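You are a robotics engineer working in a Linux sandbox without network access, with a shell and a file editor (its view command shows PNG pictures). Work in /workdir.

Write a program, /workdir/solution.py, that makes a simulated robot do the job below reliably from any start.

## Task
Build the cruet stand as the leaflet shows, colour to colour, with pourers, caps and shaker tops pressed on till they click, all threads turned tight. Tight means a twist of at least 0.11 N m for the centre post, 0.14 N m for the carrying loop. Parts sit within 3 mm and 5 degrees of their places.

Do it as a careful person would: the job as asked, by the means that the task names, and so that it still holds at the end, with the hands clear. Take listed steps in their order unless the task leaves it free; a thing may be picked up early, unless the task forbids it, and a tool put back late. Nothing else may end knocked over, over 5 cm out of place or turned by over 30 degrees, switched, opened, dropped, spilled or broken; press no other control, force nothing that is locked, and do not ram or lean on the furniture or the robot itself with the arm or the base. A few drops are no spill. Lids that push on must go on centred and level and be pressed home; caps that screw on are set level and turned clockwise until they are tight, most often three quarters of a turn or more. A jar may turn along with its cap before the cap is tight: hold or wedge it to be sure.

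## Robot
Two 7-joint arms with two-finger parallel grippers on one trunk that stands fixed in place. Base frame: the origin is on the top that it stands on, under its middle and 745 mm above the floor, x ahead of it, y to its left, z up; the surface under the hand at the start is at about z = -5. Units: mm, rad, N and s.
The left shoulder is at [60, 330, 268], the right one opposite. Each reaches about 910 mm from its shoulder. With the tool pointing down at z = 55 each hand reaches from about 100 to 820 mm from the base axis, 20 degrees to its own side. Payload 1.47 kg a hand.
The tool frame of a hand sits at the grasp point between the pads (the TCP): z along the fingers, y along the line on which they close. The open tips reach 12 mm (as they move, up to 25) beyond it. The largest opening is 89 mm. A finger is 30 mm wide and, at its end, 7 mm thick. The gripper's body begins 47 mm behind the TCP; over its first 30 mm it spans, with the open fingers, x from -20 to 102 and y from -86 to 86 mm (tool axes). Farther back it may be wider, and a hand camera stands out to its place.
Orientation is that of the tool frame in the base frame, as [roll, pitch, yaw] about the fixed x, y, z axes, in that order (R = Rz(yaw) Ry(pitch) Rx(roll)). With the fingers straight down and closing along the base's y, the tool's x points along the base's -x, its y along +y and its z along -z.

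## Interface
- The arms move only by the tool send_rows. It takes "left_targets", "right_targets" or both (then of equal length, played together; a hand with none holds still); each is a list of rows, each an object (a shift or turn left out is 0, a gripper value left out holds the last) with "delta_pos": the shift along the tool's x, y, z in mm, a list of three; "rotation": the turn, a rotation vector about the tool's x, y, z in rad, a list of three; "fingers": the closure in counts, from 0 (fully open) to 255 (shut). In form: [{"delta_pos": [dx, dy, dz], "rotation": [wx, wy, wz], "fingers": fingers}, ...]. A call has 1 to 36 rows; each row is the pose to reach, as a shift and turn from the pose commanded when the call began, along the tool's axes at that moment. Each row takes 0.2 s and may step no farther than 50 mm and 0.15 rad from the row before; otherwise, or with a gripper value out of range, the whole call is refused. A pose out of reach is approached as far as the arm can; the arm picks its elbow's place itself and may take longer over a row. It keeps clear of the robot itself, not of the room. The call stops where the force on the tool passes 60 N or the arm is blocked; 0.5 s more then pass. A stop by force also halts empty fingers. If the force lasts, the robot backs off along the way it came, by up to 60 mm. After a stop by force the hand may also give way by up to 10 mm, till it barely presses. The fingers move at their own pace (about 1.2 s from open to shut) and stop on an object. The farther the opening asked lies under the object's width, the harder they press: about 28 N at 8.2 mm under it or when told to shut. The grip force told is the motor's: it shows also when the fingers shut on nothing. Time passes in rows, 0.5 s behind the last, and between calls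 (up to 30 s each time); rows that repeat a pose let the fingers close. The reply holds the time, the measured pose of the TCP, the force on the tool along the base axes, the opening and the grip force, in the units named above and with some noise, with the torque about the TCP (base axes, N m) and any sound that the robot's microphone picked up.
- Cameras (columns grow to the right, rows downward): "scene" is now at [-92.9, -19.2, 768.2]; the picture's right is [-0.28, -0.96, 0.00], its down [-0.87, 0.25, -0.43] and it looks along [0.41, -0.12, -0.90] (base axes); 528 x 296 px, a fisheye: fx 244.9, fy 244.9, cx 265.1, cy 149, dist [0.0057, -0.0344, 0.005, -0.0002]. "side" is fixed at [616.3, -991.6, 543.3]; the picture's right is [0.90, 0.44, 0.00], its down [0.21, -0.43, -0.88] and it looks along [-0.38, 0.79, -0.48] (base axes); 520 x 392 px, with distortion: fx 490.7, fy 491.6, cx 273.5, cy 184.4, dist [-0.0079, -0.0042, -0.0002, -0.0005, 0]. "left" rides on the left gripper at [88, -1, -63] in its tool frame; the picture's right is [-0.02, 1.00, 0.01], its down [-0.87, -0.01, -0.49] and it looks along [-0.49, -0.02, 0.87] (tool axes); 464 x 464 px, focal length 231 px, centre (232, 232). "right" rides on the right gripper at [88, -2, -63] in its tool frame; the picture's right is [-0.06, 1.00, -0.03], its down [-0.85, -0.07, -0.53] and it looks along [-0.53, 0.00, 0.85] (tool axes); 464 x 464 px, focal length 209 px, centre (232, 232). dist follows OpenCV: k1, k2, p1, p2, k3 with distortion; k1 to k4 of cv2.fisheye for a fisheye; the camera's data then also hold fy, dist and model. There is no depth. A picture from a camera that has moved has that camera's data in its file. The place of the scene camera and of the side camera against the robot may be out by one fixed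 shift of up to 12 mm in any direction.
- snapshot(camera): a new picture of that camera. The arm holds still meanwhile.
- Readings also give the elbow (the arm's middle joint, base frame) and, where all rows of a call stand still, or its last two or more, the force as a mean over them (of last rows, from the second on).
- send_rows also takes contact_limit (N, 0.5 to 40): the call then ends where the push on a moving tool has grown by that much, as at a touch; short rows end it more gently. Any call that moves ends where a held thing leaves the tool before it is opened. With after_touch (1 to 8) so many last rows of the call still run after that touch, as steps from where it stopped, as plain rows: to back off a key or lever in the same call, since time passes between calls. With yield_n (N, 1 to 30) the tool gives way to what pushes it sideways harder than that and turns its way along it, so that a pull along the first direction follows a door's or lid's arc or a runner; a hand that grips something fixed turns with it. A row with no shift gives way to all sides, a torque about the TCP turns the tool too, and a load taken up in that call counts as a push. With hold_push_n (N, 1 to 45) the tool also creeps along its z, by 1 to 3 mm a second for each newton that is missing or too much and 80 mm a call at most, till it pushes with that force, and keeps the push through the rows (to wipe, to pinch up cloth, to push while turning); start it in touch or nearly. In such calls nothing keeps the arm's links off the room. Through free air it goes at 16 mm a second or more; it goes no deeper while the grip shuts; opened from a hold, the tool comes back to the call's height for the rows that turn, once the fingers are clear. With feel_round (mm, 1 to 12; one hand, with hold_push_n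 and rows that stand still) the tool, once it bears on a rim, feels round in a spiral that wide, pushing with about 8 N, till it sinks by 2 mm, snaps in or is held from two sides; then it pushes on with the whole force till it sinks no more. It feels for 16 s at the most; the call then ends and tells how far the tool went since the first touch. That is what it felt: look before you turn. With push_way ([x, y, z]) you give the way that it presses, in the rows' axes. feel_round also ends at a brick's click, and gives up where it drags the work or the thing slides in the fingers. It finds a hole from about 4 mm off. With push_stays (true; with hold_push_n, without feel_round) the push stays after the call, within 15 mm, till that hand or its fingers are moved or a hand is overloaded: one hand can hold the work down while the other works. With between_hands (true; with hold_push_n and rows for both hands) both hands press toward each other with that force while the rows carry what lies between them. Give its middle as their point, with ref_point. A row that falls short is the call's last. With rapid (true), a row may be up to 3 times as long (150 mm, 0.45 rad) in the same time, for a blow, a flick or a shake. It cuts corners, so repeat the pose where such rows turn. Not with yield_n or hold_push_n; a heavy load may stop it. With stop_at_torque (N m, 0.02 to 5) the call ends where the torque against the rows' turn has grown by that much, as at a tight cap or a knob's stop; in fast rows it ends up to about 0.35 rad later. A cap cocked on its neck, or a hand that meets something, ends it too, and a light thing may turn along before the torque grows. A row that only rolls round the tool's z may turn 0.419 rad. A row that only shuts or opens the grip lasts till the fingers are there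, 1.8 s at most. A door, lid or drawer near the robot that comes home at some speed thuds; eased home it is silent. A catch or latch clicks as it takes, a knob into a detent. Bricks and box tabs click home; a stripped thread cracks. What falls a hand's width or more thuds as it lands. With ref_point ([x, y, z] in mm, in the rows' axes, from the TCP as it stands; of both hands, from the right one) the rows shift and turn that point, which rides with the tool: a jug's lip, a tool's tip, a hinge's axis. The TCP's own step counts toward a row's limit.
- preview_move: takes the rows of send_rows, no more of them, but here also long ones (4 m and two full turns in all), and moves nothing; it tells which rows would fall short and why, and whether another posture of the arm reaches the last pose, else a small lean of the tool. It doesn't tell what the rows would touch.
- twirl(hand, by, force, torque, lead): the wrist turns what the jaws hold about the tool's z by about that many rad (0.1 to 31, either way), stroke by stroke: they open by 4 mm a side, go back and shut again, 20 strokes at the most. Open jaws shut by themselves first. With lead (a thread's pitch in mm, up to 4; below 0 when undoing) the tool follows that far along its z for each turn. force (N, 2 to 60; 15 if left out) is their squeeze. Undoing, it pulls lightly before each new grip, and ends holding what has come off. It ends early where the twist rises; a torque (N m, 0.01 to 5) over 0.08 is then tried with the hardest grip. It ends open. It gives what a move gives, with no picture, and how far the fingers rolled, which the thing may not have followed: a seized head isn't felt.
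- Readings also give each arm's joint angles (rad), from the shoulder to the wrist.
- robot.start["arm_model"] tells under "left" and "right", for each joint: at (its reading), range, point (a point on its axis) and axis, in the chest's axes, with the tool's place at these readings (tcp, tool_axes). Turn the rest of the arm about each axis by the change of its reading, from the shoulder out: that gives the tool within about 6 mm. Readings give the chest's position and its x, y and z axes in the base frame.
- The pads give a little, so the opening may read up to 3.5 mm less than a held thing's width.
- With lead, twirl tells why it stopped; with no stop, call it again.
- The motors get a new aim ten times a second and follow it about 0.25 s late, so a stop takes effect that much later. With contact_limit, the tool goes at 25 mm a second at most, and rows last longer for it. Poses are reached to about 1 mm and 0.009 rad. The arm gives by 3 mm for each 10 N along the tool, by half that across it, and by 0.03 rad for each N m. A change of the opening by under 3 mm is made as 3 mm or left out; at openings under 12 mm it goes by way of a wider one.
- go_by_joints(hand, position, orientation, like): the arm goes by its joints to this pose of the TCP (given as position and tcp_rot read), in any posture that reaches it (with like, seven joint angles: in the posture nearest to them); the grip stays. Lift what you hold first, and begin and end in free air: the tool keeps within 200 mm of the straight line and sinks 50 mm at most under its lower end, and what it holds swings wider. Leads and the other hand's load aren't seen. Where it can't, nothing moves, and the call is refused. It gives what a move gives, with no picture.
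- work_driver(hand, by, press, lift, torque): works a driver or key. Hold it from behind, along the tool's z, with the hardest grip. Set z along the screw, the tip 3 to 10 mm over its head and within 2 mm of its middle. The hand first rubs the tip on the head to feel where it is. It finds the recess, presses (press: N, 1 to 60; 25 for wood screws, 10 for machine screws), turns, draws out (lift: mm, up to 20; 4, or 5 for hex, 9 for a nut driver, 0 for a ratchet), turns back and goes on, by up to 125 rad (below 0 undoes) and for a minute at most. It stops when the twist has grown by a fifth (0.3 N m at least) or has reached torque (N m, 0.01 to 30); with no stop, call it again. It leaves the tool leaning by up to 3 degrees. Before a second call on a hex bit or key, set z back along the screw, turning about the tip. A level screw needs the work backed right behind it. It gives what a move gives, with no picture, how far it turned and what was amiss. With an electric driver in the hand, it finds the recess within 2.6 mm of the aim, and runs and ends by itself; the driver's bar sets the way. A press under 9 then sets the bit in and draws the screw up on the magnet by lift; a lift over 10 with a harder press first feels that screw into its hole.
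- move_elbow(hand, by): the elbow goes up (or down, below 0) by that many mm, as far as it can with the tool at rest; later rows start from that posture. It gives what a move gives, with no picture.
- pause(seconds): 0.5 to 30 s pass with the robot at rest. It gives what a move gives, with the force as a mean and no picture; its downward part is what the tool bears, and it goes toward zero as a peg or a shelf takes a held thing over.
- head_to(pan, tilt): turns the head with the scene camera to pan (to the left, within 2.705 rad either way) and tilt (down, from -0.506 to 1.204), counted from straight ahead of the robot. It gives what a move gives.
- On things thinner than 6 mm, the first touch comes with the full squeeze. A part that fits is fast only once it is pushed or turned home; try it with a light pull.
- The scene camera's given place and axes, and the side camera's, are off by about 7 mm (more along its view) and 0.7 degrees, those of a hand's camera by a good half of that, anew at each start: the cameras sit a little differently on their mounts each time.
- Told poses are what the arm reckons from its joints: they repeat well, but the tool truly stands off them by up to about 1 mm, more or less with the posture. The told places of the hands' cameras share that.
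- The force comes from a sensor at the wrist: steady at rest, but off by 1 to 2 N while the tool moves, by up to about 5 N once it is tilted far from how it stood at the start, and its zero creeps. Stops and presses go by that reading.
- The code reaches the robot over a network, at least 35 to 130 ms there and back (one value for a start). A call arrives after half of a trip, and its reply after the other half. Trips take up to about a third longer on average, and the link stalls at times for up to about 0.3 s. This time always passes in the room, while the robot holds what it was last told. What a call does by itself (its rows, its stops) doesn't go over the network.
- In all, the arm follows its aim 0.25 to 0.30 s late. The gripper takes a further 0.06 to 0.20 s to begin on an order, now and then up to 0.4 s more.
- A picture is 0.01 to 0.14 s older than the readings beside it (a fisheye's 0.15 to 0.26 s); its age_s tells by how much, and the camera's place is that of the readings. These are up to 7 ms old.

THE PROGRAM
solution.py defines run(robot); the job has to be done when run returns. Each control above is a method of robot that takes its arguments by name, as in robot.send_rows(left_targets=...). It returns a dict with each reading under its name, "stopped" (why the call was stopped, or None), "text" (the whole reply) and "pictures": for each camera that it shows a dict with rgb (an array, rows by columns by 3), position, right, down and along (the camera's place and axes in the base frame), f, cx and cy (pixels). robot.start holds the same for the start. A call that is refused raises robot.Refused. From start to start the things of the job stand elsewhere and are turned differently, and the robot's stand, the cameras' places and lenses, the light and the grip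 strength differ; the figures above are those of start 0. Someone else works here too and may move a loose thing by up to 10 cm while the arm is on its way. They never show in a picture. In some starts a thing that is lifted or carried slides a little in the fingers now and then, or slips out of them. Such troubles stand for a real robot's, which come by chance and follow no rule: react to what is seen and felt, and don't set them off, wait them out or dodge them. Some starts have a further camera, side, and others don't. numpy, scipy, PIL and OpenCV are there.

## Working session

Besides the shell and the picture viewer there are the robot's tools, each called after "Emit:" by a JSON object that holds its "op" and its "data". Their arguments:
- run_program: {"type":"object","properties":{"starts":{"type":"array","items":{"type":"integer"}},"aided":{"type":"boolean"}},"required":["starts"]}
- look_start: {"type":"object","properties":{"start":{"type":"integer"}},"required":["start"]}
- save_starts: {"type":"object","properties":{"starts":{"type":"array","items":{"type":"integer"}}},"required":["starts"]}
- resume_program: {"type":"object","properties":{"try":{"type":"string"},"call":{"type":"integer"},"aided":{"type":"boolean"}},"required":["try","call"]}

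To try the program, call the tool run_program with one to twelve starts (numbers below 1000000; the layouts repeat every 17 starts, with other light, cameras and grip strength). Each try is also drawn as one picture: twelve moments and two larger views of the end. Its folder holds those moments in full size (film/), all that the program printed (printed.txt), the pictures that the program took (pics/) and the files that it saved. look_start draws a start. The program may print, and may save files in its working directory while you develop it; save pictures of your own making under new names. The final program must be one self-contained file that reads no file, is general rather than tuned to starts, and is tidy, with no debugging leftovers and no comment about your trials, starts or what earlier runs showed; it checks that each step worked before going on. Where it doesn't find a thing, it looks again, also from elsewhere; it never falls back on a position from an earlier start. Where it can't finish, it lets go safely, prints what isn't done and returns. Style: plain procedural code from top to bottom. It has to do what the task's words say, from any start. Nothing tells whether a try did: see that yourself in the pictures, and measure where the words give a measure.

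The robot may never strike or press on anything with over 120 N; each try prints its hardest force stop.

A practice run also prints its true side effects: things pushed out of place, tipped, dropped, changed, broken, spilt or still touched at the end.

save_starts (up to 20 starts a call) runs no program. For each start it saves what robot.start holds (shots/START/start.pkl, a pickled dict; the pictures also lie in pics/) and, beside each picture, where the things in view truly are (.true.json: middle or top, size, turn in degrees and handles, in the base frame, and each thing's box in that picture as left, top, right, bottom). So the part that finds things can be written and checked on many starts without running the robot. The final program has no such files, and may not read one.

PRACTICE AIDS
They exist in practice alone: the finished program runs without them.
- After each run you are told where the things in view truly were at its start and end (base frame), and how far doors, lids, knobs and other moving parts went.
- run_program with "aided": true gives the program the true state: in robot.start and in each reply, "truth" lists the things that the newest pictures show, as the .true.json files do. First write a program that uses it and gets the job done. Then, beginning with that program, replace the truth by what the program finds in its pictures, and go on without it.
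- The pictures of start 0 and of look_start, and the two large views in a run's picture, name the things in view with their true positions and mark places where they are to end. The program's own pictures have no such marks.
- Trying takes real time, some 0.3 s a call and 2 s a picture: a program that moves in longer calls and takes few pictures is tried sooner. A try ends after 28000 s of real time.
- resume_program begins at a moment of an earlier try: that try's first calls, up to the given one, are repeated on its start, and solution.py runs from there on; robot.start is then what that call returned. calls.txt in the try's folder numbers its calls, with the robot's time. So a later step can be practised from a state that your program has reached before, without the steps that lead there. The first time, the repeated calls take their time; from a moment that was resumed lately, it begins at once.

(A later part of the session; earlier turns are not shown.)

```bash
cd /workdir/dev; cat p5_parts.py
```

```text
# ---------------------------------------------------------------- the parts

# The wells, counterclockwise round the base. The first lies 30 degrees left of the board's x.
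COLOURS = ('blue', 'black', 'orange', 'green', 'yellow', 'red')
CRUETS, SHAKERS = ('black', 'yellow', 'blue', 'red'), ('orange', 'green')
WELLS = {colour: 60 * heading(np.radians(30 + 60 * k)) for k, colour in enumerate(COLOURS)}
BOTTLES, SMALL = ('cruet', 'shaker'), ('pourer', 'cap', 'top')
LYING, OVER = np.pi / 2, np.pi

# Each kind stands on z = 0 of its own frame. middle: the height of the point that it is sought by;
# rests: its tilt, and that point's height over the ground, in the ways that it can rest;
# paint: the radius and the heights at which it shows its colour; period: the turn after which it looks the same.
KINDS = dict(
    base=dict(shape=[tube(0, 25.4, 0.6, at=WELLS[colour] - 0.6 * UP) for colour in HUES], middle=0, period=2 * np.pi),
    plate=dict(shape=[tube(6.5, 14, 12)] + [tube(21.5, 25.5, 3.5, at=at) for at in WELLS.values()],
               radius=85.5, height=12, middle=6, rests=[(0, 14), (0, 7)], period=np.pi / 3, bulk=[(85.5, 0, 4), (14, 4, 12)]),
    cruet=dict(shape=[solid([(0, 0), (19.7, 0), (19.7, 74), (10.5, 88), (10.5, 102), (7.5, 102), (7.5, 88), (0, 88)])],
               radius=20, height=102, middle=70, rests=[(0, 70), (LYING, 20)], paint=(20, 40, 58),
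               bulk=[(20, 0, 77), (15.5, 77, 85), (10.5, 85, 102)]),
    shaker=dict(shape=[solid([(0, 0), (20, 0), (20, 67), (17.5, 70), (17.5, 78), (13.5, 78), (13.5, 68), (0, 68)])],
                radius=20, height=78, middle=65, rests=[(0, 65), (LYING, 20)], paint=(20, 38, 57)),
    top=dict(shape=[solid([(0, 9), (18, 9), (18, 0), (21.3, 0), (21.3, 11), (18.5, 13), (0, 13)])],
             radius=21.3, height=13, middle=6.5, rests=[(0, 6.5), (LYING, 21.3), (OVER, 6.5)], paint=(12, 13, 13)),
    loop=dict(shape=[tube(0, 13, 14), solid([(18 + 2.4 * np.cos(a), 2.4 + 2.4 * np.sin(a)) for a in np.arange(8) * np.pi / 4],
                                           at=(-2.4, 0, 34.5), axis=(1, 0, 0))],
              radius=20.5, height=55, middle=17, rests=[(1.81, 11.2), (0, 17)], period=np.pi, bulk=[(13, 0, 19), (20.5, 19, 55)]),
    post=dict(shape=[solid([(0, 0), (13.5, 0), (13.5, 4), (9, 4), (9, 33), (6, 33), (6, 133), (3, 133), (3, 143), (0, 143)])],
              radius=13.5, height=143, middle=30, rests=[(0, 30), (1.63, 11.7)], bulk=[(13.5, 0, 4), (9, 4, 33), (6, 33, 143)]),
    sleeve=dict(shape=[tube(6.7, 11.5, 89)], radius=11.5, height=89, middle=80, rests=[(0, 80), (LYING, 11.5)]),
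    pourer=dict(shape=[solid([(0, 0), (6, 0), (7, 2), (7, 10), (12.3, 10), (12.3, 20), (3.7, 20), (3.7, 31), (2.3, 39), (0, 39)])],
                radius=12.3, height=39, middle=15, rests=[(LYING, 12.3), (0, 15), (2.056, 13.2), (1.01, 13.1)],
                paint=(10, 14, 16), bulk=[(7, 0, 10), (12.3, 10, 20), (4, 20, 39)]),
    cap=dict(shape=[solid([(0, 19), (4.2, 19), (4.2, 2.5), (6.2, 0), (9.1, 0), (9.35, 21.3), (7.8, 22.8), (0, 22.8)])],
             radius=9.5, height=23, middle=11.5, rests=[(LYING, 9.5), (0, 11.5), (OVER, 11.5)], paint=(8, 8, 15)))

PARTS = ['post', 'plate', 'sleeve', 'loop'] + [f'{colour} {kind}' for kind, colours in (
    ('shaker', SHAKERS), ('cruet', CRUETS), ('pourer', CRUETS), ('cap', CRUETS), ('top', SHAKERS)) for colour in colours]


def kind_of(name):
    return name.split()[-1]


def colour_of(name):
    return name.split()[0]


def middle_of(name):
    part = W['parts'][name]
    return part['p'] + KINDS[kind_of(name)]['middle'] * part['R'][:, 2]


def part_blocks(name):
    part, kind = W['parts'][name], KINDS[kind_of(name)]
    return [block(part['p'] + (low + high) / 2 * part['R'][:, 2], [0, 0, (high - low) / 2], radius, part['R'])
            for radius, low, high in kind.get('bulk', [(kind['radius'], 0, kind['height'])])]


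def part_balls(name):
    """Balls round a part, in its own frame."""
    kind = KINDS[kind_of(name)]
    if name == 'plate':
        return np.array([[*(r * heading(a) + 4 * UP), 12] for r in (40, 76) for a in np.arange(0, 6.2, 17 / r)])
    return np.array([[0, 0, z, kind['radius'] + 2] for z in np.linspace(6, kind['height'] - 6, int(kind['height'] / 12))])


# ---------------------------------------------------------------- the board

BOARD_TOP, BOARD_THICKNESS = -16.6, 8.0


def on_board(X):
    """Points given in the board's frame, whose origin is the base's middle at the height of the wells' rims."""
    p, R = W['board']
    return np.asarray(X, float) @ R.T + p


def board_block(low, high, radius=0.0):
    low, high = np.array(low, float), np.array(high, float)
    return block(on_board((low + high) / 2 + BOARD_TOP * UP), (high - low) / 2, radius, W['board'][1])


def ground(X):
    """The points of the board or of the table under X."""
    top = W['board'][0][2] + BOARD_TOP
    X = X * [1, 1, 0] + top * UP
    return X - BOARD_THICKNESS * UP * (block_distance(board_block([-132, -451, -8], [234, 451, 0]), X) > 0.5)[..., None]


def grid(middle, half_x, half_y, step):
    x, y = (np.arange(-(half // step), half // step + 1) * step for half in (half_x, half_y))
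    return np.stack(np.meshgrid(x, y, 0.0, indexing='ij'), -1)[:, :, 0] + middle


# ---------------------------------------------------------------- finding parts in pictures

@lru_cache(maxsize=None)
def sketch(kind, toward):
    """Some points of a kind's outline as seen from a direction, and second ones a little along its edges."""
    X, T, outer = outline(KINDS[kind]['shape'], KINDS[kind]['middle'] * UP + 280 * unit(toward))
    order = np.r_[np.arange(len(X)), np.flatnonzero(outer)]
    pick = order[np.linspace(0, len(order) - 1, 40 if kind in SMALL else 70).astype(int)]
    return np.stack([X[pick], X[pick] + 0.3 * T[pick]])


def match(kind, middles, R, views):
    """How well a kind's outline lies on the views' edges, for many places of its middle."""
    total, weight = np.zeros(len(middles)), np.full(len(middles), 0.1)
    for view in views:
        toward = (camera(view)[0] - middles) @ R
        worth = sample(np.maximum(view['clear'], kind in ('base', 'plate')), project(view, middles))
        worth = worth * np.minimum(250 ** 2 / (toward ** 2).sum(1), 2)
        near = worth > 0.25
        if not near.any():
            continue
        toward, spin = unit(toward[near]), 1.0
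        if 'period' not in KINDS[kind]:
            spin = np.exp(1j * bearing(toward.T))[:, None, None]
            toward = np.c_[np.hypot(toward[:, 0], toward[:, 1]), 0 * toward[:, 1], toward[:, 2]]
        steps = np.round(toward * (4 if 'period' in KINDS[kind] else 16))
        _, first, which = np.unique(steps @ [1, 40, 1600], return_index=True, return_inverse=True)
        X = np.stack([sketch(kind, tuple(steps[i])) for i in first])[which]
        flat = (X[..., 0] + 1j * X[..., 1]) * spin
        X = np.stack([flat.real, flat.imag, X[..., 2] - KINDS[kind]['middle']], -1)
        pixels = project(view, (X.reshape(-1, 3) @ R.T).reshape(X.shape) + middles[near, None, None])
        dx, dy = np.moveaxis(pixels[:, 1] - pixels[:, 0], -1, 0)
        (cosine, sine), clear = np.moveaxis(sample(view['edges'], pixels[:, 0]), -1, 0), sample(view['clear'], pixels[:, 0])
        total[near] -= worth[near] * (clear * (cosine * (dx * dx - dy * dy) + sine * 2 * dx * dy) / (dx * dx + dy * dy + 1e-12)).mean(1)
        weight[near] += worth[near] * clear.mean(1)
    return total / weight


def promise(name, X, views):
    """How much the views suggest a part's middle at each point, by colour or by a wealth of edges."""
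    total, weight = 0, 0.3
    for view in views:
        pixels = project(view, X)
        worth = sample(view['clear'], pixels) * np.minimum(400 ** 2 / ((X - camera(view)[0]) ** 2).sum(1), 3)
        if kind_of(name) in SMALL:
            cue = cv2.GaussianBlur(likeness(view['albedo'], colour_of(name)), (0, 0), 2.5) * np.sqrt(view['corners'] + 0.01)
        elif kind_of(name) in BOTTLES:
            cue = cv2.GaussianBlur(np.minimum(view['albedo'].min(2), 0.8), (0, 0), 4)
        else:
            cue = view['corners']
        total, weight = total + worth * np.sqrt(sample(cue, pixels).clip(0)), weight + worth
    return total / weight


def tint(kind, p, R, views):
    """The colour of a part in a pose, with 1 for white."""
    radius, low, high = KINDS[kind]['paint']
    total, weight = np.full(3, 1e-4), 1e-4
    for view in views:
        toward = camera(view)[0] - p - high * R[:, 2]
        side = unit(toward) - (unit(toward) @ R[:, 2]) * R[:, 2]
        ring = p + radius * np.array([turn(R[:, 2], a) @ unit(side) for a in np.linspace(-0.9, 0.9, 7)])
        pixels = project(view, ring + np.linspace(low, high, 7)[:, None, None] * R[:, 2])
        worth, colours = 1e5 * sample(view['clear'], pixels).min() / (toward @ toward), sample(view['albedo'], pixels)
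        if kind in BOTTLES:
            # A label is judged against the white body under it, and by its darker parts, which bear no print.
            below = project(view, ring + 24 * R[:, 2])
            colours = (colours / (sample(view['albedo'], below) + 0.01)).reshape(-1, 3)
            colours = colours[np.argsort(colours.min(1))[:25]]
            worth *= (side @ side) ** 2 * sample(view['clear'], below).min()
        total, weight = total + worth * np.median(colours.reshape(-1, 3), 0), weight + worth
    return total / weight


def label_colour(kind, rgb):
    """The colour, of those that a kind of bottle has, that is nearest to a label's."""
    hue, saturation, value = cv2.cvtColor(np.float32([[rgb]]), cv2.COLOR_RGB2HSV)[0, 0]
    if kind == 'cruet' and value < 0.58:
        return 'black'
    colours = SHAKERS if kind == 'shaker' else CRUETS[1:]
    return min(colours, key=lambda colour: abs(wrap(np.radians(hue - HUES[colour][0])))) if saturation > 0.15 else None


def outline_merit(kind, p, R, views):
    return match(kind, p[None] + KINDS[kind]['middle'] * R[:, 2], R, views)[0]


def merit(name, p, R, views):
    """How well the views show a part in a pose, by its outline and its colour."""
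    kind, share = kind_of(name), 1.0
    if 'paint' in KINDS[kind]:
        rgb = tint(kind, p, R, views)
        share = 0.4 + 0.6 * min(1, 2 * likeness(rgb, colour_of(name)))
        if kind in BOTTLES and label_colour(kind, rgb) == colour_of(name):
            share = max(share, 0.88)
    return share * outline_merit(kind, p, R, views)


def best_poses(name, middles, axes, views, count):
    """The distinct poses, of all with these middles and axes, in which a part matches best: (merit, p, R)."""
    kind, best = kind_of(name), []
    scores = np.array([match(kind, middles, R, views) for R in axes])
    while len(best) < count and scores.max() > -1:
        k, i = np.unravel_index(scores.argmax(), scores.shape)
        p = middles[i] - KINDS[kind]['middle'] * axes[k][:, 2]
        best.append((merit(name, p, axes[k], views), p, axes[k]))
        scores[:, np.linalg.norm(middles - middles[i], axis=1) < 18] = -1
    return best


def likely_middles(name, middles, views):
    """Those of many points that are worth matching: for a small part the ones round the peaks of its promise."""
    worth, near = promise(name, middles, views), []
    order = np.argsort(-worth)
    if kind_of(name) not in SMALL:
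        return middles[order[:1500]]
    middles = left = middles[order[:4000]]
    while len(left) and len(near) < 16:
        near.append(middles[np.linalg.norm(middles - left[0], axis=1) < 9])
        left = left[np.linalg.norm(left - left[0], axis=1) > 15]
    return np.vstack(near)


def search(name, places, views, count=3, lift=0):
    """The poses in which a part matches best, resting lift over the ground at any of the places: (merit, p, R), best first."""
    kind, info, found = kind_of(name), KINDS[kind_of(name)], []
    views = [without_cloth(view) for view in views] if kind in SMALL else views
    for tilt, height in info['rests']:
        middles = ground(places) + (height + lift) * UP
        middles = likely_middles(name, middles, views) if len(middles) > 400 else middles
        period = 2 * np.pi if np.sin(tilt) > 0.3 else info.get('period', 0.01)
        step = 8 / max(info['radius'], info['middle'], info['height'] - info['middle'], 24)
        axes = [turn(UP, yaw) @ turn([0, 1, 0], tilt) for yaw in np.linspace(0, period, int(period / step) + 1, endpoint=False)]
        for _, p, R in best_poses(name, middles, axes, views, count):
            near = grid(p + info['middle'] * R[:, 2], 2.4, 2.4, 1.2).reshape(-1, 3)
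            found += best_poses(name, near, [turn(UP, k * step / 3) @ R for k in (0, 1, -1)[:len(axes)]], views, 1)
        found.sort(key=lambda f: -f[0])
        if info['height'] > 50 and found[0][0] > 0.4:
            break
    return found[:count]


def block_balls(b):
    """Points whose hull is a block."""
    ring = np.array([heading(a) for a in np.arange(0.2, 6.28, 0.39)])
    X = np.vstack([np.sign(ring) * b['half'] + b['radius'] * ring + z * UP for z in (-b['half'][2], b['half'][2])])
    return np.c_[X @ b['axes'].T + b['middle'], np.full(len(X), 2.0)]


def without(views, blocks):
    """Copies of the views in which the blocks are masked out."""
    views = [dict(view, clear=view['clear'].copy()) for view in views]
    for view in views:
        for b in blocks:
            cover(view, view['clear'], block_balls(b))
    return views


def without_cloth(view):
    """A copy of a view in which a pale cloth is masked out, since its rim may hang over a small part."""
    away, (red, green, _) = np.ones_like(view['clear']), cv2.split(view['rgb'])
    for b in W['cloths']:
        cover(view, away, block_balls(dict(b, radius=55)))
    if away.all():
        return view
    pale = (away == 0) & (red > 0.85 * green) & (green > 0.55 * np.percentile(green[away == 0], 90))
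    core = cv2.erode(cv2.medianBlur(np.uint8(pale), 5), np.ones((13, 13)))
    return dict(view, clear=view['clear'] * (1 - cv2.dilate(core, np.ones((13, 13)))))
```

```bash
cd /workdir/dev; cat p6_survey.py
```

```text
# ---------------------------------------------------------------- what stands around

def ground_blocks():
    """The table and the board, with the board's nests, pegs and strips."""
    blocks = [board_block([-900, -900, -100], [900, 900, -BOARD_THICKNESS]), board_block([-132, -451, -20], [234, 451, 0]),
              board_block([62, 289, 0], [218, 301, 8]), board_block([115, 199, 0], [165, 211, 8])]
    blocks += [board_block([x, y, 0], [x, y, 9], 13) for x, y in ((-75, 255), (-75, 190), (-70, -270), (-70, -335))]
    return blocks + [board_block([x, y, 0], [x, y, 15], 5) for x, y in ((55, -145), (140, 265))]


def standing_blocks(but=()):
    """All that stands on the table or beside it, but for some parts."""
    held = [grip['name'] for grip in W['held'].values()]
    parts = [b for name in W['parts'] if name not in but and name not in held for b in part_blocks(name)]
    return robot_blocks() + W['fixtures'] + W['cloths'] * ('cloth' not in but) + [block(W['base'][0] - 10 * UP, [0, 0, 10], 92)] + parts


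def obstacles(but=()):
    if 'board' not in W:
        return robot_blocks() + [block([400, 0, 0], [600, 900, 170])]
    walls = [board_block([-1500, 745, -800], [1500, 900, 1500]), block([-500, 0, 0], [120, 2000, 1500])]
    return ground_blocks() + standing_blocks(but) + walls + W['unseen']


def held_balls(hand):
    if hand not in W['held']:
        return np.zeros((0, 4))
    grip = W['held'][hand]
    balls = part_balls(grip['name'])
    return np.c_[balls[:, :3] @ grip['R'].T + grip['p'], balls[:, 3]]


# ---------------------------------------------------------------- looking

CAMERA_AT, CAMERA_RAY = np.array([88.0, 0, -63]), np.array([-np.sin(0.35), 0, np.cos(0.35)])


def nearer_hand(X):
    return 'left' if X[1] > 0 else 'right'


def look(hand, target, distance, wish, but=()):
    """A view of a point from about a distance, or None. wish(way to the camera, tool axes) rates the poses."""
    if not park(other_hand(hand)):
        return None
    R = np.array([tool_axes(yaw, tilt) for tilt in (-0.75, -0.55, -0.35, -0.15, 0.1, 0.35, 0.7, 0.95, 1.15)
                  for yaw in np.arange(12) * np.pi / 6] * 3)
    farther = np.repeat([1, 1.25, 1.6], len(R) // 3)
    way = -R @ CAMERA_RAY
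    p = target + distance * farther[:, None] * way - R @ CAMERA_AT
    blocks = obstacles()
    gap = tool_gaps(p, R, np.vstack([hand_balls(89), held_balls(hand), [45, 0, -30, 30], [0, 0, -15, 25]]), blocks).min(1)
    sight = gaps(target + way[:, None] * np.linspace(25, distance, 14)[:, None], np.zeros(14), standing_blocks(but)).min(1)
    cost = wish(way, R) + 5 * (farther - 1) + 0.3 * np.clip(12 - sight, 0, 16) + np.where(gap > 18, 0, np.inf)
    for some in np.array_split(np.argsort(cost)[:np.isfinite(cost).sum()], [30, 100]):
        if len(some):
            q, strain = find_postures(hand, p[some, None], R[some, None], blocks, joints(hand))
            total = cost[some] + strain + 0.4 * np.abs(q - joints(hand)).max(1)
            for k in np.argsort(total)[:3]:
                if np.isfinite(total[k]) and travel(hand, q[k]):
                    set_opening(hand, opening(hand) if hand in W['held'] else 89)
                    return snap(hand)
    return None


def look_round(hand, target, distance, count, but=(), slant=0.6, views=()):
    """Adds views of a point, each from a new direction, slant off the vertical."""
    views = list(views)
    for _ in range(count):
        had = [unit(camera(view)[0] - target) for view in views]
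        view = look(hand, target, distance, lambda way, R: 8 * (np.arccos(way[:, 2].clip(0, 1)) - slant) ** 2
                    + sum(12 * np.maximum(way @ other - 0.6, 0) for other in had), but)
        views += [view] if view else []
    return views


# ---------------------------------------------------------------- the survey

RIMS = KINDS['base']['shape']


def blend(X, views, cue):
    """The mean over the views of a cue (a function of a view's pixels) at each point."""
    total, weight = 0, 0.3
    for view in views:
        pixels = project(view, X)
        clear = sample(view['clear'], pixels)
        total, weight = total + clear * cue(sample(view['rgb'], pixels) / (2 * np.median(view['rgb'][::8, ::8]))), weight + clear
    return total / weight


def find_base(views):
    """The base's rough pose, from the colours of its wells: (score, p, R)."""
    X, best = grid([380, 0, 18], 400, 600, 4), (0, None, None)
    maps = {colour: blend(X, views, lambda rgb: likeness(rgb, colour)) for colour in HUES}
    spots = {colour: cv2.GaussianBlur(m, (0, 0), 3) - cv2.GaussianBlur(m, (0, 0), 9) for colour, m in maps.items()}
    for yaw in np.arange(0, 6.28, 0.08):
        R = turn(UP, yaw)
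        score = sum(np.sqrt(np.roll(spots[c], -np.round(R @ WELLS[c] / 4)[:2].astype(int), (0, 1)).clip(0)) for c in HUES)
        if score.max() > best[0]:
            best = (score.max(), X.reshape(-1, 3)[score.argmax()], R)
    return best


def calibrate():
    """Finds the base, and from many views of it how each camera sits on its hand. Gives those views."""
    views, score = [], 0
    for roll in (1.5, 0.0, -1.5):
        for hand, inward in zip(HANDS, (-roll, roll)) if score < 2.4 else ():
            q = np.r_[W['park'][hand][:6], inward]
            if travel(hand, q) or park(other_hand(hand)) and travel(hand, q):
                views.append(snap(hand))
                score, p, R = find_base(views)
    log('base', score, p)  # DEV
    if score < 1.8:
        return []
    W['board'] = W['base'] = fit(RIMS, p, R, views, [20, 20, 3, 1e-4, 1e-4, 0.3], 0.1, 1, (5, 4, 3, 2))[:2]
    W['unseen'] = [board_block([-250, -700, 0], [400, 700, 150]), board_block([325, -350, 0], [600, 350, 265])]
    choose_parks(p[1])
    for hand in HANDS:
        ahead = bearing(p - W['arm'][hand]['point'][0])
        for yaw, tilt, distance in ((2.1, -0.35, 250), (0.5, -0.35, 250), (0.3, 0.95, 330), (-1.0, 0.35, 270), (-2.1, -0.35, 250)):
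            wanted = tool_axes(ahead + yaw, tilt)
            view = look(hand, W['base'][0], distance, lambda way, R: 6 * (3 - (R * wanted).sum((1, 2))))
            views += [view] if view else []
    p, R, share = fit(RIMS, *W['base'], views, [20, 20, 10, 1e-4, 1e-4, 0.3], 0.1, 1, (9, 7, 5, 3, 2, 1.5, 1.5))
    log('calibrated', p, np.degrees(bearing(R[:, 0])), share, *[W['mount'][h] * [1, 1, 1, 200, 200, 200] for h in HANDS])  # DEV
    W['board'] = W['base'] = (p, R)
    return views if share > 0.3 else []


def find_fixtures(views):
    """The leaflet, which leans back behind the board, and any pale cloth on the table."""
    slope, foot = turn([0, 1, 0], -np.radians(60)), np.array([243, 0, BOARD_TOP - BOARD_THICKNESS])
    sheet = on_board(grid([70, 0, 0], 60, 480, 4) @ slope.T + foot)
    pale = blend(sheet, views, lambda rgb: rgb.min(-1) / (rgb.max(-1) + 0.01) * np.minimum(rgb.min(-1), 0.6)).mean(0)
    y = 4 * np.convolve(pale, np.ones(105), 'same').argmax() - 480
    W['fixtures'] = [block(on_board(slope @ [155, y, -10] + foot), [155, 214, 13], 0, W['board'][1] @ slope),
                     board_block([250, y - 214, -8], [450, y + 214, -4]), board_block([380, y - 135, -8], [450, y + 135, 200])]
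    places = grid([50, -30, BOARD_TOP + 10], 330, 650, 8)
    pale = blend(on_board(places), without(views, standing_blocks()), lambda rgb: (rgb[..., 1] > 0.58) & (rgb[..., 0] > 0.92 * rgb[..., 1]))
    pale = (cv2.blur(np.float32(pale), (7, 7)) > 0.75) & (ground(on_board(places))[..., 2] < W['board'][0][2] + BOARD_TOP - 1)
    count, labels = cv2.connectedComponents(pale.astype(np.uint8))
    for X in (places[labels == label] for label in range(1, count)):
        if len(X) > 25:
            W['cloths'].append(board_block([*X.min(0)[:2], -8], [*X.max(0)[:2], 25]))
            log('pale', X.min(0), X.max(0))  # DEV
    log('leaflet', y)  # DEV


def free_places(places, but=()):
    places = places.reshape(-1, 3)
    for b in standing_blocks(but):
        places = places[block_distance(b, ground(places) + 10 * UP) > 4]
    return places


def find_parts(places, views):
    """Looks for the parts over the places. The plain ones are taken first; what is found is no false match for the next."""
    for least in (0.38, 0.1):
        for kind in ('plate', 'shaker', 'cruet', 'top', 'cap', 'pourer', 'loop', 'post', 'sleeve'):
            for name in (name for name in PARTS if kind_of(name) == kind and name not in W['parts']):
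                found = search(name, free_places(places), without(views, standing_blocks()), 6 if kind in BOTTLES else 4)
                score, p, R = found[0]
                log('found', name, score, p, R[:, 2], [round(float(f[0]), 2) for f in found[1:]])  # DEV
                if score > least:
                    W['parts'][name] = dict(p=p, R=R)


def scan_table(slant=0.0):
    """Views of the whole table, from above or, with a slant, from its left or right."""
    views = []
    for x, y in ((150, -220), (170, -450), (-110, -470), (-150, -200), (-150, 200), (-110, 450), (150, 450), (150, 220)):
        target = on_board([x, y, BOARD_TOP])
        for hand in (nearer_hand(target), other_hand(nearer_hand(target))):
            view = look(hand, target, 290, lambda way, R: 20 * (1 - way @ unit([abs(slant) / 3, slant, 1])))
            if view:
                views.append(view)
                break
    return views


def table_places():
    return on_board(grid([40, -20, 0], 340, 640, 3.5))


def survey():
    views = calibrate()
    if not views:
        return False
    views += scan_table()
    W['board'] = W['base'] = fit(RIMS, *W['base'], views, [20, 20, 10, 1e-4, 1e-4, 0.3], 0.1, 1, (2, 1.5, 1.5))[:2]
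    log('calibrated', W['base'][0], *[W['mount'][h] * [1, 1, 1, 200, 200, 200] for h in HANDS])  # DEV
    find_fixtures(views)
    find_parts(table_places(), views[2:])
    W['unseen'] = []
    for hand in (other_hand(nearer_hand(W['base'][0])), nearer_hand(W['base'][0])):
        views += look_round(hand, W['base'][0], 140, 2)
    W['board'] = W['base'] = fit(RIMS, *W['base'], without(views, [b for name in W['parts'] for b in part_blocks(name)]), [20, 20, 10, 1e-4, 1e-4, 0.3], 0.1, 1, (3, 2, 1.5, 1.5))[:2]
    log('calibrated', W['base'][0], *[W['mount'][h] * [1, 1, 1, 200, 200, 200] for h in HANDS])  # DEV
    return True
```

```bash
cd /workdir/dev; cat p7_grip.py
```

```text
# ---------------------------------------------------------------- planning a grip

# For each kind: the height at which it is taken, its width there, how far the tips go past that point,
# and the tool's leans against its axis (degrees; below 0 the camera's side is lowered) with their costs.
SMALL_LEANS = {0: 0, -20: 0, -35: 0.5, -45: 0, -60: 0.7, -75: 2.5, 60: 2, 75: 2.5, 90: 4}
BOTTLE_LEANS = {-20: 0, -30: 0.3, -45: 1, -60: 3, 45: 2, 60: 3, 75: 4, 85: 5}
GRIPS = dict(post=(106, 12, 20, {0: 0, -45: 5, -60: 5, -75: 5, 75: 6}), plate=(2, 29.2, 6.5, {0: 0, -10: 3}),
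             sleeve=(72, 23, 14, {0: 0, -20: 0.7, 20: 0.7, -45: 3, -60: 4, -75: 5, 75: 6}),
             loop=(10, 26, 3.5, {-45: 0.3, -52: 0, -60: 0, -68: 1.5, -76: 4}),
             cruet=(64, 39.4, 13, BOTTLE_LEANS), shaker=(57, 40, 12, BOTTLE_LEANS),
             pourer=(17, 24.6, 8, SMALL_LEANS), cap=(16, 19, 7, SMALL_LEANS), top=(7, 42.6, 6, {-15: 0, -20: 0.5, -27: 2, -45: 6}))
RING_GRIP = (34.5, 41, 9, {0: 0, -20: 1})


def grip_for(name):
    """A part that lies is taken less deep. A loop that stands is taken by its ring, as the ground leaves no room beside its hub."""
    height, width, depth, leans = GRIPS[kind_of(name)]
    if W['parts'][name]['R'][2, 2] < 0.7:
        return height, width, min(depth, 0.4 * width), leans
    return RING_GRIP if name == 'loop' else GRIPS[kind_of(name)]


def way_back(kind):
    """How far the tool has to stand back from its grip to be clear of the part."""
    height, _, depth, _ = GRIPS[kind]
    return 35 if kind == 'loop' else max(35, KINDS[kind]['height'] - height + depth + 14)


def path_gaps(p, R, width, blocks):
    """The least free space of the fingers and of the rest of the hand on paths (paths x places) of the tool."""
    gap = tool_gaps(p.reshape(-1, 3), np.repeat(R, p.shape[1], 0), hand_balls(width), blocks).reshape(*p.shape[:2], -1).min(1)
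    return gap[:, :FINGER_BALLS].min(1), gap[:, FINGER_BALLS:].min(1)


def gap_cost(fingers, body):
    return np.where((fingers > 0.5) & (body > 3), 0.4 * np.maximum(6 - fingers, 0) + 0.2 * np.maximum(15 - body, 0), np.inf)


def reach_cost(hand, p, R, cost, most, coming_from):
    """Adds the arm's cost to those of the cheapest paths; gives the postures at their starts, too."""
    q, total = np.zeros((len(p), 7)), np.full(len(p), np.inf)
    some = np.argsort(cost)[:min(most, np.isfinite(cost).sum())]
    if len(some):
        q[some], total[some] = find_postures(hand, p[some], np.repeat(R[some, None], p.shape[1], 1), obstacles(), coming_from)
    return q, total + cost


def ways_to_take(name, skew, any_way):
    """Grips that are free to take a part as it rests: paths of the tool (approach, grip, lifted), axes, openings, costs.

    skew turns the grips about the upright; a quarter turn takes a lying part by its ends. With any_way,
    a lying part may also be taken such that it can't be stood up."""
    kind, part, info = kind_of(name), W['parts'][name], KINDS[kind_of(name)]
    height, width, depth, leans = grip_for(name)
    frame, by_corners = part['R'], kind in SMALL or kind in ('post', 'sleeve') and part['R'][2, 2] < 0.7
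    rows = [(part['p'], tool_axes(0), np.inf, 0)]
    if 'period' not in info:
        frame = turn(UP, bearing(frame[:, 2])) @ turn([0, 1, 0], np.arccos(np.clip(frame[2, 2], -1, 1)))
    if skew:
        height, width = info['height'] / 2, np.cos(skew) * width + abs(np.sin(skew)) * (info['height'] if abs(skew) > 1 else 25)
    if frame[2, 2] < -0.7:
        # What stands on its head is taken such that it can be laid on its side.
        height, leans, by_corners = 6.5, {-122: 0, -126: 0, 144: 0, 148: 0}, kind == 'top'
    elif any_way and frame[2, 2] < 0.7:
        leans = {**leans, -100: 4, 100: 4, -113: 4.5, -125: 5, 125: 5, -135: 5.5}
    for lean, cost in leans.items():
        for spin in np.arange(0, 6.28, info.get('period', np.pi / 12)):
            R = turn(UP, skew) @ frame @ tool_axes(spin, np.radians(lean))
            # The plate is taken through two neighbouring rings; upright, the hand has the hub on its camera's side.
            point = height * UP + (52 if lean else -52) * (kind == 'plate') * heading(spin)
            # Pads that lie across a cap have to end above its rim, or they would land on the pourer.
            point += 6.5 * UP * (kind == 'cap' and 55 < abs(lean) < 95 and not skew)
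            # A part that lies low is held by the pads' lower corners, and the loop's hub so that they miss its ring.
            aside = 11.5 * np.sign(lean) if kind == 'loop' and abs(lean) > 30 else 14 * R[2, 0] * R[2, 2] * by_corners
            on_pad = [aside, 0, tip_reach(width) - depth]
            if R[2, 2] < -0.45 and abs(R[2, 1]) < 0.55:
                rows.append((part['p'] + frame @ point - R @ on_pad, R, cost + 6 * abs(R[2, 1]), lean))
                if abs(lean) > 90 and height > 50:
                    # A long part that is only to be moved may be taken near its foot, too.
                    rows.append((rows[-1][0] - 36 * frame[:, 2], R, rows[-1][2] + 1, lean))
    at, R, cost, lean = (np.array(column * 2) for column in zip(*rows))
    play = np.repeat([12.0, 7.0], len(rows))
    p = at[:, None] + np.stack([-way_back(kind) * R[:, :, 2], -12 * R[:, :, 2], 0 * at, 0 * at + 40 * UP], 1)
    for half in (play == 12, play == 7):
        low = half.copy()
        for _ in range(9):
            low[low] = np.minimum(*(path_gaps(p[low, 2:3], R[low], width + extra, ground_blocks())[0] for extra in (0, play[half][0]))) < 1.5
            if not low.any():
                break
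            p[low] += UP
        short = (p[half, 2, 2] - at[half, 2]) * -R[half, 2, 2] / max(depth, 6)
        fingers, body = path_gaps(p[half], R[half], width + play[half][0], standing_blocks([name, 'cloth']))
        body = np.minimum(body, path_gaps(p[half], R[half], width + play[half][0], obstacles([name]))[1])
        cost[half] += gap_cost(fingers, body) + np.where(low[half] | (short > 0.65), np.inf, 6 * short ** 2)
    for tried_p, tried_R in W['tried']:
        cost += 5 * (np.linalg.norm(at - tried_p, axis=1) < 20) * np.exp(4 * ((R * tried_R).sum((1, 2)) - 3))
    return p, R, width + play, cost + 1.5 * (play == 7), lean


def grip_on(name, p, R):
    """How a part sits in the hand once the fingers shut on it in a pose: the pads square it and centre it."""
    kind, part = kind_of(name), W['parts'][name]
    axis = R.T @ part['R'][:, 2]
    by_ends = abs(axis[1]) > 0.8
    height, width = (KINDS[kind]['height'] / 2, KINDS[kind]['height']) if by_ends else grip_for(name)[:2]
    axes = Rot.from_rotvec(np.cross(axis, unit(axis * ([0, 1, 0] if by_ends else [1, 0, 1])))).as_matrix() @ R.T @ part['R']
    return dict(name=name, p=((part['p'] - p) @ R + height * axis) * [1, 0, 1] - height * axes[:, 2], R=axes, width=width)


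def ways_to_put(hand, grip, goals, rise, coming_from):
    """For goals (p, R) of a gripped part: the postures rise above them, and the costs."""
    R = np.array([goal_R @ grip['R'].T for _, goal_R in goals])
    at = np.array([goal_p for goal_p, _ in goals]) - R @ grip['p']
    p = np.stack([at + rise * UP, at + rise / 2 * UP, at, at - way_back(kind_of(grip['name'])) * R[:, :, 2]], 1)
    fingers, body = path_gaps(p, R, grip['width'] + 8, obstacles([grip['name']]))
    drop = np.array([goal_p[2] - goals[0][0][2] for goal_p, _ in goals])
    return reach_cost(hand, p, R, gap_cost(fingers, body) + 0.45 * drop, 24, coming_from)


def plan_grip(name, first, goals, rise, any_way=False):
    """The cheapest way to take a part such that the same hand, best the one given first, can set it to one of the goals."""
    best = dict(hand=first, cost=np.inf)
    for skew in np.array([0, 1, -1, 4, -4, 2, -2, 3, -3]) * np.pi / 8 if any_way and kind_of(name) in ('pourer', 'cap') else (0,):
        if best['cost'] < 7:
            break
        p, R, width, cost, lean = ways_to_take(name, skew, any_way)
        for hand in (first, other_hand(first)):
            q, total = reach_cost(hand, p, R, cost + 1.0 * (hand != first) + 2 * (skew != 0) + 2 * (abs(skew) > 0.5), 48, joints(hand))
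            for k in sorted((np.argmin(np.where(lean == value, total, np.inf)) for value in set(lean[np.isfinite(total)])), key=total.item):
                if total[k] < best['cost']:
                    whole = total[k] + ways_to_put(hand, grip_on(name, p[k, 2], R[k]), goals, rise, q[k])[1].min()
                    if whole < best['cost']:
                        best = dict(hand=hand, path=p[k], R=R[k], q=q[k], width=width[k], skew=skew, cost=whole)
                        best['note'] = (hand, int(lean[k]), round(float(skew), 1), round(float(cost[k]), 1), round(float(total[k]), 1), round(float(whole), 1))  # DEV
    log('grip', name, best.get('note'), best.get('q'))  # DEV
    return best


def spare_goals(name, rest=0, count=1, most=np.inf):
    """Sets of poses, one for each free spot of the board, in which a part rests and can be taken to its seat for less than most."""
    info, part, found = KINDS[kind_of(name)], W['parts'][name], []
    tilt, height = info['rests'][rest]
    places = on_board(grid([50, 0, BOARD_TOP + height], 130, 400, 25)).reshape(-1, 3)
    room = np.min([block_distance(b, places) + (60 if b['half'][2] < 14 and b['radius'] < 30 else 0)
                   for b in standing_blocks([name]) + ground_blocks()[2:]], axis=0)
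    worth = np.minimum(room, 125) - 0.06 * np.linalg.norm(places - [400, 0, 0], axis=1)
    for _ in range(3):
        place = places[worth.argmax()]
        worth[np.linalg.norm(places - place, axis=1) < 90] = -np.inf
        for yaw in bearing(W['arm'][nearer_hand(place)]['point'][0] - place) + np.array([0, 0.9, -0.9, 1.8, -1.8]):
            if sum(cost < 5 for cost, _ in found) < count:
                R = turn(UP, yaw) @ turn([0, 1, 0], tilt)
                W['parts'][name] = dict(p=place - info['middle'] * R[:, 2], R=R)
                found.append((plan_to_seat(name, nearer_hand(place))['cost'], W['parts'][name]))
    W['parts'][name] = part
    drops, period = (1, 4, 7, 11) if kind_of(name) in SMALL else (1,), info.get('period', np.pi / 12)
    return [[goal for drop in drops for goal in upright_goals(pose['p'] + drop * UP, period, pose['R'])]
            for cost, pose in sorted(found, key=lambda f: f[0])[:count] if cost < most]


def upright_goals(p, period=np.pi / 12, R=np.eye(3)):
    return [(p, R @ turn(UP, yaw)) for yaw in np.arange(0, 6.28, period)]


def seat_goals(name):
    return upright_goals(seat_of(name), np.pi / 3 if name == 'plate' else np.pi / 12, W['base'][1])


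def plan_to_seat(name, hand):
    return plan_grip(name, hand, seat_goals(name), SEATS[kind_of(name)][1])


# ---------------------------------------------------------------- measuring and taking

def fit_part(name, p, R, views, loose=False):
    """Refines a part's pose: (merit, p, R). Unless loose, one that rests on a flat foot or a straight side keeps its tilt."""
    kind = kind_of(name)
    tilt = 0.2 if loose or kind in ('plate', 'pourer', 'loop') else 0.002
    grey = 0.3 if kind in SMALL and colour_of(name) != 'black' else 1.0
    p, R, _ = fit(KINDS[kind]['shape'], p, R, views, [8, 8, 0.6 + 20 * tilt, tilt, tilt, 0.3], grey)
    return merit(name, p, R, views), p, R


def locate(name, middle, views):
    """A part's pose near a point: (merit, p, R). If it doesn't plainly rest on the ground, it may on an edge or on another thing."""
    places = grid(middle, 14, 14, 1.5).reshape(-1, 3)
    best = fit_part(name, *search(name, places, views, 1)[0][1:], views)
    if best[0] < 0.48:
        _, p, R = max((search(name, places, views, 1, lift)[0] for lift in (-8, -4, 0, 4, 8, 14)), key=lambda f: f[0])
        other = fit_part(name, p, R, views, True)
        best = other if other[0] > best[0] + 0.06 else best
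    return best


def hole_shows(p, R, views):
    """Over 0 if a cap's hole is at its lower end: an open end is shaded unevenly, a closed one evenly."""
    disc, shifts = (grid([0, 0, 0], half, half, step).reshape(-1, 3) for half, step in ((5.5, 0.5), (1.5, 1.5)))
    disc, total = disc[np.linalg.norm(disc, axis=1) < 5.5], 0
    for view in views:
        for end, sign in ((p, 1), (p + KINDS['cap']['height'] * R[:, 2], -1)):
            facing = -sign * R[:, 2] @ unit(camera(view)[0] - end)
            if facing > 0.25:
                grey = sample(cv2.GaussianBlur(view['rgb'].mean(2), (0, 0), 1), project(view, (disc[:, None] + shifts) @ R.T + end))
                uneven = (grey - (disc + UP) @ np.linalg.lstsq(disc + UP, grey, rcond=None)[0]).std(0) / (grey.mean(0) + 10)
                total += sign * facing ** 2 * np.log(uneven.min() / 0.04 + 0.01)
                log('   end', sign, facing, 100 * uneven.min())  # DEV
    return total


def off_cloth(name):
    """For each cloth that may hang over a part, the level direction in which the part lies open."""
    middle = middle_of(name)
    slopes = [block_distance(b, middle + np.eye(3)) - block_distance(b, middle) for b in W['cloths'] if block_distance(b, middle) < 70]
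    return [unit(slope * [1, 1, 0]) for slope in slopes if kind_of(name) in SMALL]


def measure(hand, name):
    """Looks at a part from close by and corrects its pose. False if it isn't where it was."""
    kind, middle, axis = kind_of(name), middle_of(name), W['parts'][name]['R'][:, 2]
    distance = dict(plate=230, post=230, cruet=180, shaker=170, sleeve=160).get(kind, 150)
    sides = [axis, -axis] if kind == 'cap' and abs(axis[2]) < 0.7 else []
    sides += [turn(UP, yaw) @ side for side in off_cloth(name) for yaw in (-0.9, 0, 0.9)]
    views = [look(hand, middle, 105, lambda way, R: 25 * (1 - way @ unit(side + 0.6 * UP)), [name]) for side in sides]
    views = [view for view in views if view]
    views = look_round(hand, middle, distance, 2 + (kind in ('post', 'loop', 'cap')) - len(views), [name], views=views)
    if not views:
        return False
    score, p, R = locate(name, middle, views)
    if kind == 'cap' and hole_shows(p, R, views) < 0:
        score, p, R = fit_part(name, p + KINDS[kind]['height'] * R[:, 2], R * [1, -1, -1], views)
    log('measured', name, 0.0, score, 0.0, p, R[:, 2], p + KINDS[kind]['middle'] * R[:, 2] - middle, [v['n'] for v in views])  # DEV
    if score < 0.33:
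        return False
    W['parts'][name] = dict(p=p, R=R)
    return True


def find_again(name):
    """Looks for a part that isn't where it was: round that place, under a cloth's rim, then all over the table from several sides."""
    last, tried = ground(middle_of(name) if name in W['parts'] else W['base'][0]), []
    rounds = [(last, 3, 0.4, 0.22)] + [(ground(b['middle']), 5, 1.0, 0.2) for b in W['cloths'] if kind_of(name) in SMALL]
    for spot, count, slant, least in rounds + [(None, 0, 0.0, 0.22), (None, 0, 0.6, 0.17), (None, 0, -0.6, 0.14)]:
        W['parts'].pop(name, None)
        W['unseen'] = [block(last, [0, 0, KINDS[kind_of(name)]['height']], 900)]
        views = look_round(nearer_hand(spot), spot, 240, count, ['cloth'], slant) if count else scan_table(slant)
        W['unseen'] = []
        places = free_places(grid(spot, 150, 150, 3) if count else table_places())
        for score, p, R in search(name, places, without(views, standing_blocks()), 6)[:3] if views else ():
            log('again', name, slant, score, p)  # DEV
            W['parts'][name] = dict(p=p, R=R)
            if score > (0.37 if any(np.linalg.norm(middle_of(name) - place) < 15 for place in tried) else least):
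                tried.append(middle_of(name))
                if measure(nearer_hand(p), name):
                    return True
    W['parts'].pop(name, None)
    return False


def holds(hand):
    return abs(opening(hand) + 1 - W['held'][hand]['width']) < 4.5


def grasp(name, plan):
    """Shuts the fingers on a part as planned. False if it has gone, or if the grip fails."""
    hand, part, (above, _, at, _) = plan['hand'], W['parts'][name], plan['path']
    set_opening(hand, plan['width'])
    W['tried'].append((at, plan['R']))
    if not (park(other_hand(hand)) and travel(hand, plan['q'])):
        return False
    score = match(kind_of(name), grid(middle_of(name), 4, 4, 1).reshape(-1, 3), part['R'], [snap(hand)]).max()
    log('grip', name, plan['note'])  # DEV
    log('still there', name, score)  # DEV
    if score < 0.22 and not off_cloth(name):
        return False
    # The plate's rings are so thin that the tips go down till they touch what it rests on.
    deeper = max(at[2] - tip_reach(plan['width']) - part['p'][2] + 4, 0) if name == 'plate' else 0
    if feel_to(hand, at - deeper * UP, plan['R'], 5) < 3 + deeper:
        set_opening(hand, 0)
        W['held'][hand] = grip_on(name, *tool_pose(hand))
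        if plan['skew'] and 15 < opening(hand) < plan['width'] - 2:
            W['held'][hand]['width'] = opening(hand) + 1
        if holds(hand):
            return True
        del W['held'][hand]
    log('NOTE grip failed', opening(hand), np.linalg.norm(tool_pose(hand)[0] - at))  # DEV
    set_opening(hand, plan['width'] + 4)
    slide(hand, above + max(tool_pose(hand)[0][2] - at[2], 0) * UP, step=20)
    return False


def take(name, plan):
    """Picks a part up as planned. False unless it is then in the hand."""
    hand = plan['hand']
    if not grasp(name, plan):
        return False
    slide(hand, plan['path'][3], step=20)
    if not holds(hand):
        del W['held'][hand]
        draw_off(hand, plan['width'] + 6, way_back(kind_of(name)))
    return hand in W['held']


def check_grip(hand):
    """Looks whether the held part sits in the fingers as it was taken. A little slide downward is allowed for."""
    grip, view, (p, R) = W['held'][hand], snap(hand), tool_pose(hand)
    kind, taken = kind_of(grip['name']), grip.setdefault('taken', grip['p'])
    middle = taken + KINDS[kind]['middle'] * grip['R'][:, 2]
    # How far off the part is hardly shows, so that is left free.
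    down, ray = unit(-R[2] * [1, 0, 1]), unit(middle - CAMERA_AT)
    shifts = grid([4, 0, 0], 8, 8, 0.5).reshape(-1, 3)[:, :2]
    scores = match(kind, middle + shifts @ [down, ray], grip['R'], [dict(view, place=(view['place'] - p) @ R, axes=R.T @ view['axes'])])
    slid = shifts[np.argmax(scores - 0.002 * (shifts ** 2).sum(1)), 0]
    log('in hand', grip['name'], slid, scores.max())  # DEV
    grip['p'] = taken + slid * down * (slid > 2 and abs(down @ ray) < 0.92)
    return scores.max() > 0.23


def held_pose(hand):
    p, R = tool_pose(hand)
    return p + R @ W['held'][hand]['p'], R @ W['held'][hand]['R']


def bring(hand, goals, rise):
    """Carries the held part to rise above the best of the goals. Gives that goal, or None."""
    q, cost = ways_to_put(hand, W['held'][hand], goals, rise, joints(hand))
    for k in np.argsort(cost)[:4]:
        if np.isfinite(cost[k]) and holds(hand) and travel(hand, q[k]) and holds(hand):
            return goals[k]
    return None


def tool_for(hand, p, R):
    """The tool's pose that puts the held part in a pose."""
    axes = R @ W['held'][hand]['R'].T
    return p - axes @ W['held'][hand]['p'], axes


def draw_off(hand, width, way):
    """Opens the fingers, lifts them off whatever they rest on, and draws them back."""
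    set_opening(hand, width)
    p, R = W['aim'][hand]
    slide(hand, p + 3 * UP)
    slide(hand, p + 3 * UP - way * R[:, 2], step=20)


def let_go(hand):
    p, R = held_pose(hand)
    grip = W['held'].pop(hand)
    kind = kind_of(grip['name'])
    W['parts'][grip['name']] = dict(p=p, R=R)
    draw_off(hand, grip['width'] + (14 if kind == 'cap' else 8), way_back(kind))


def put_down(hand, goals, rise=30):
    """Sets the held part down at the best of the goals, or else under the hand. One that has slipped out is noted as lost."""
    goal = bring(hand, goals, rise) if goals and holds(hand) else None
    if holds(hand):
        p, R = tool_for(hand, *goal) if goal else (ground(tool_pose(hand)[0]), tool_pose(hand)[1])
        feel_to(hand, p - UP, R, 4, 3.0)
        let_go(hand)
    else:
        p, R = held_pose(hand)
        W['parts'][W['held'].pop(hand)['name']] = dict(p=ground(p), R=np.eye(3), lost=True)
```

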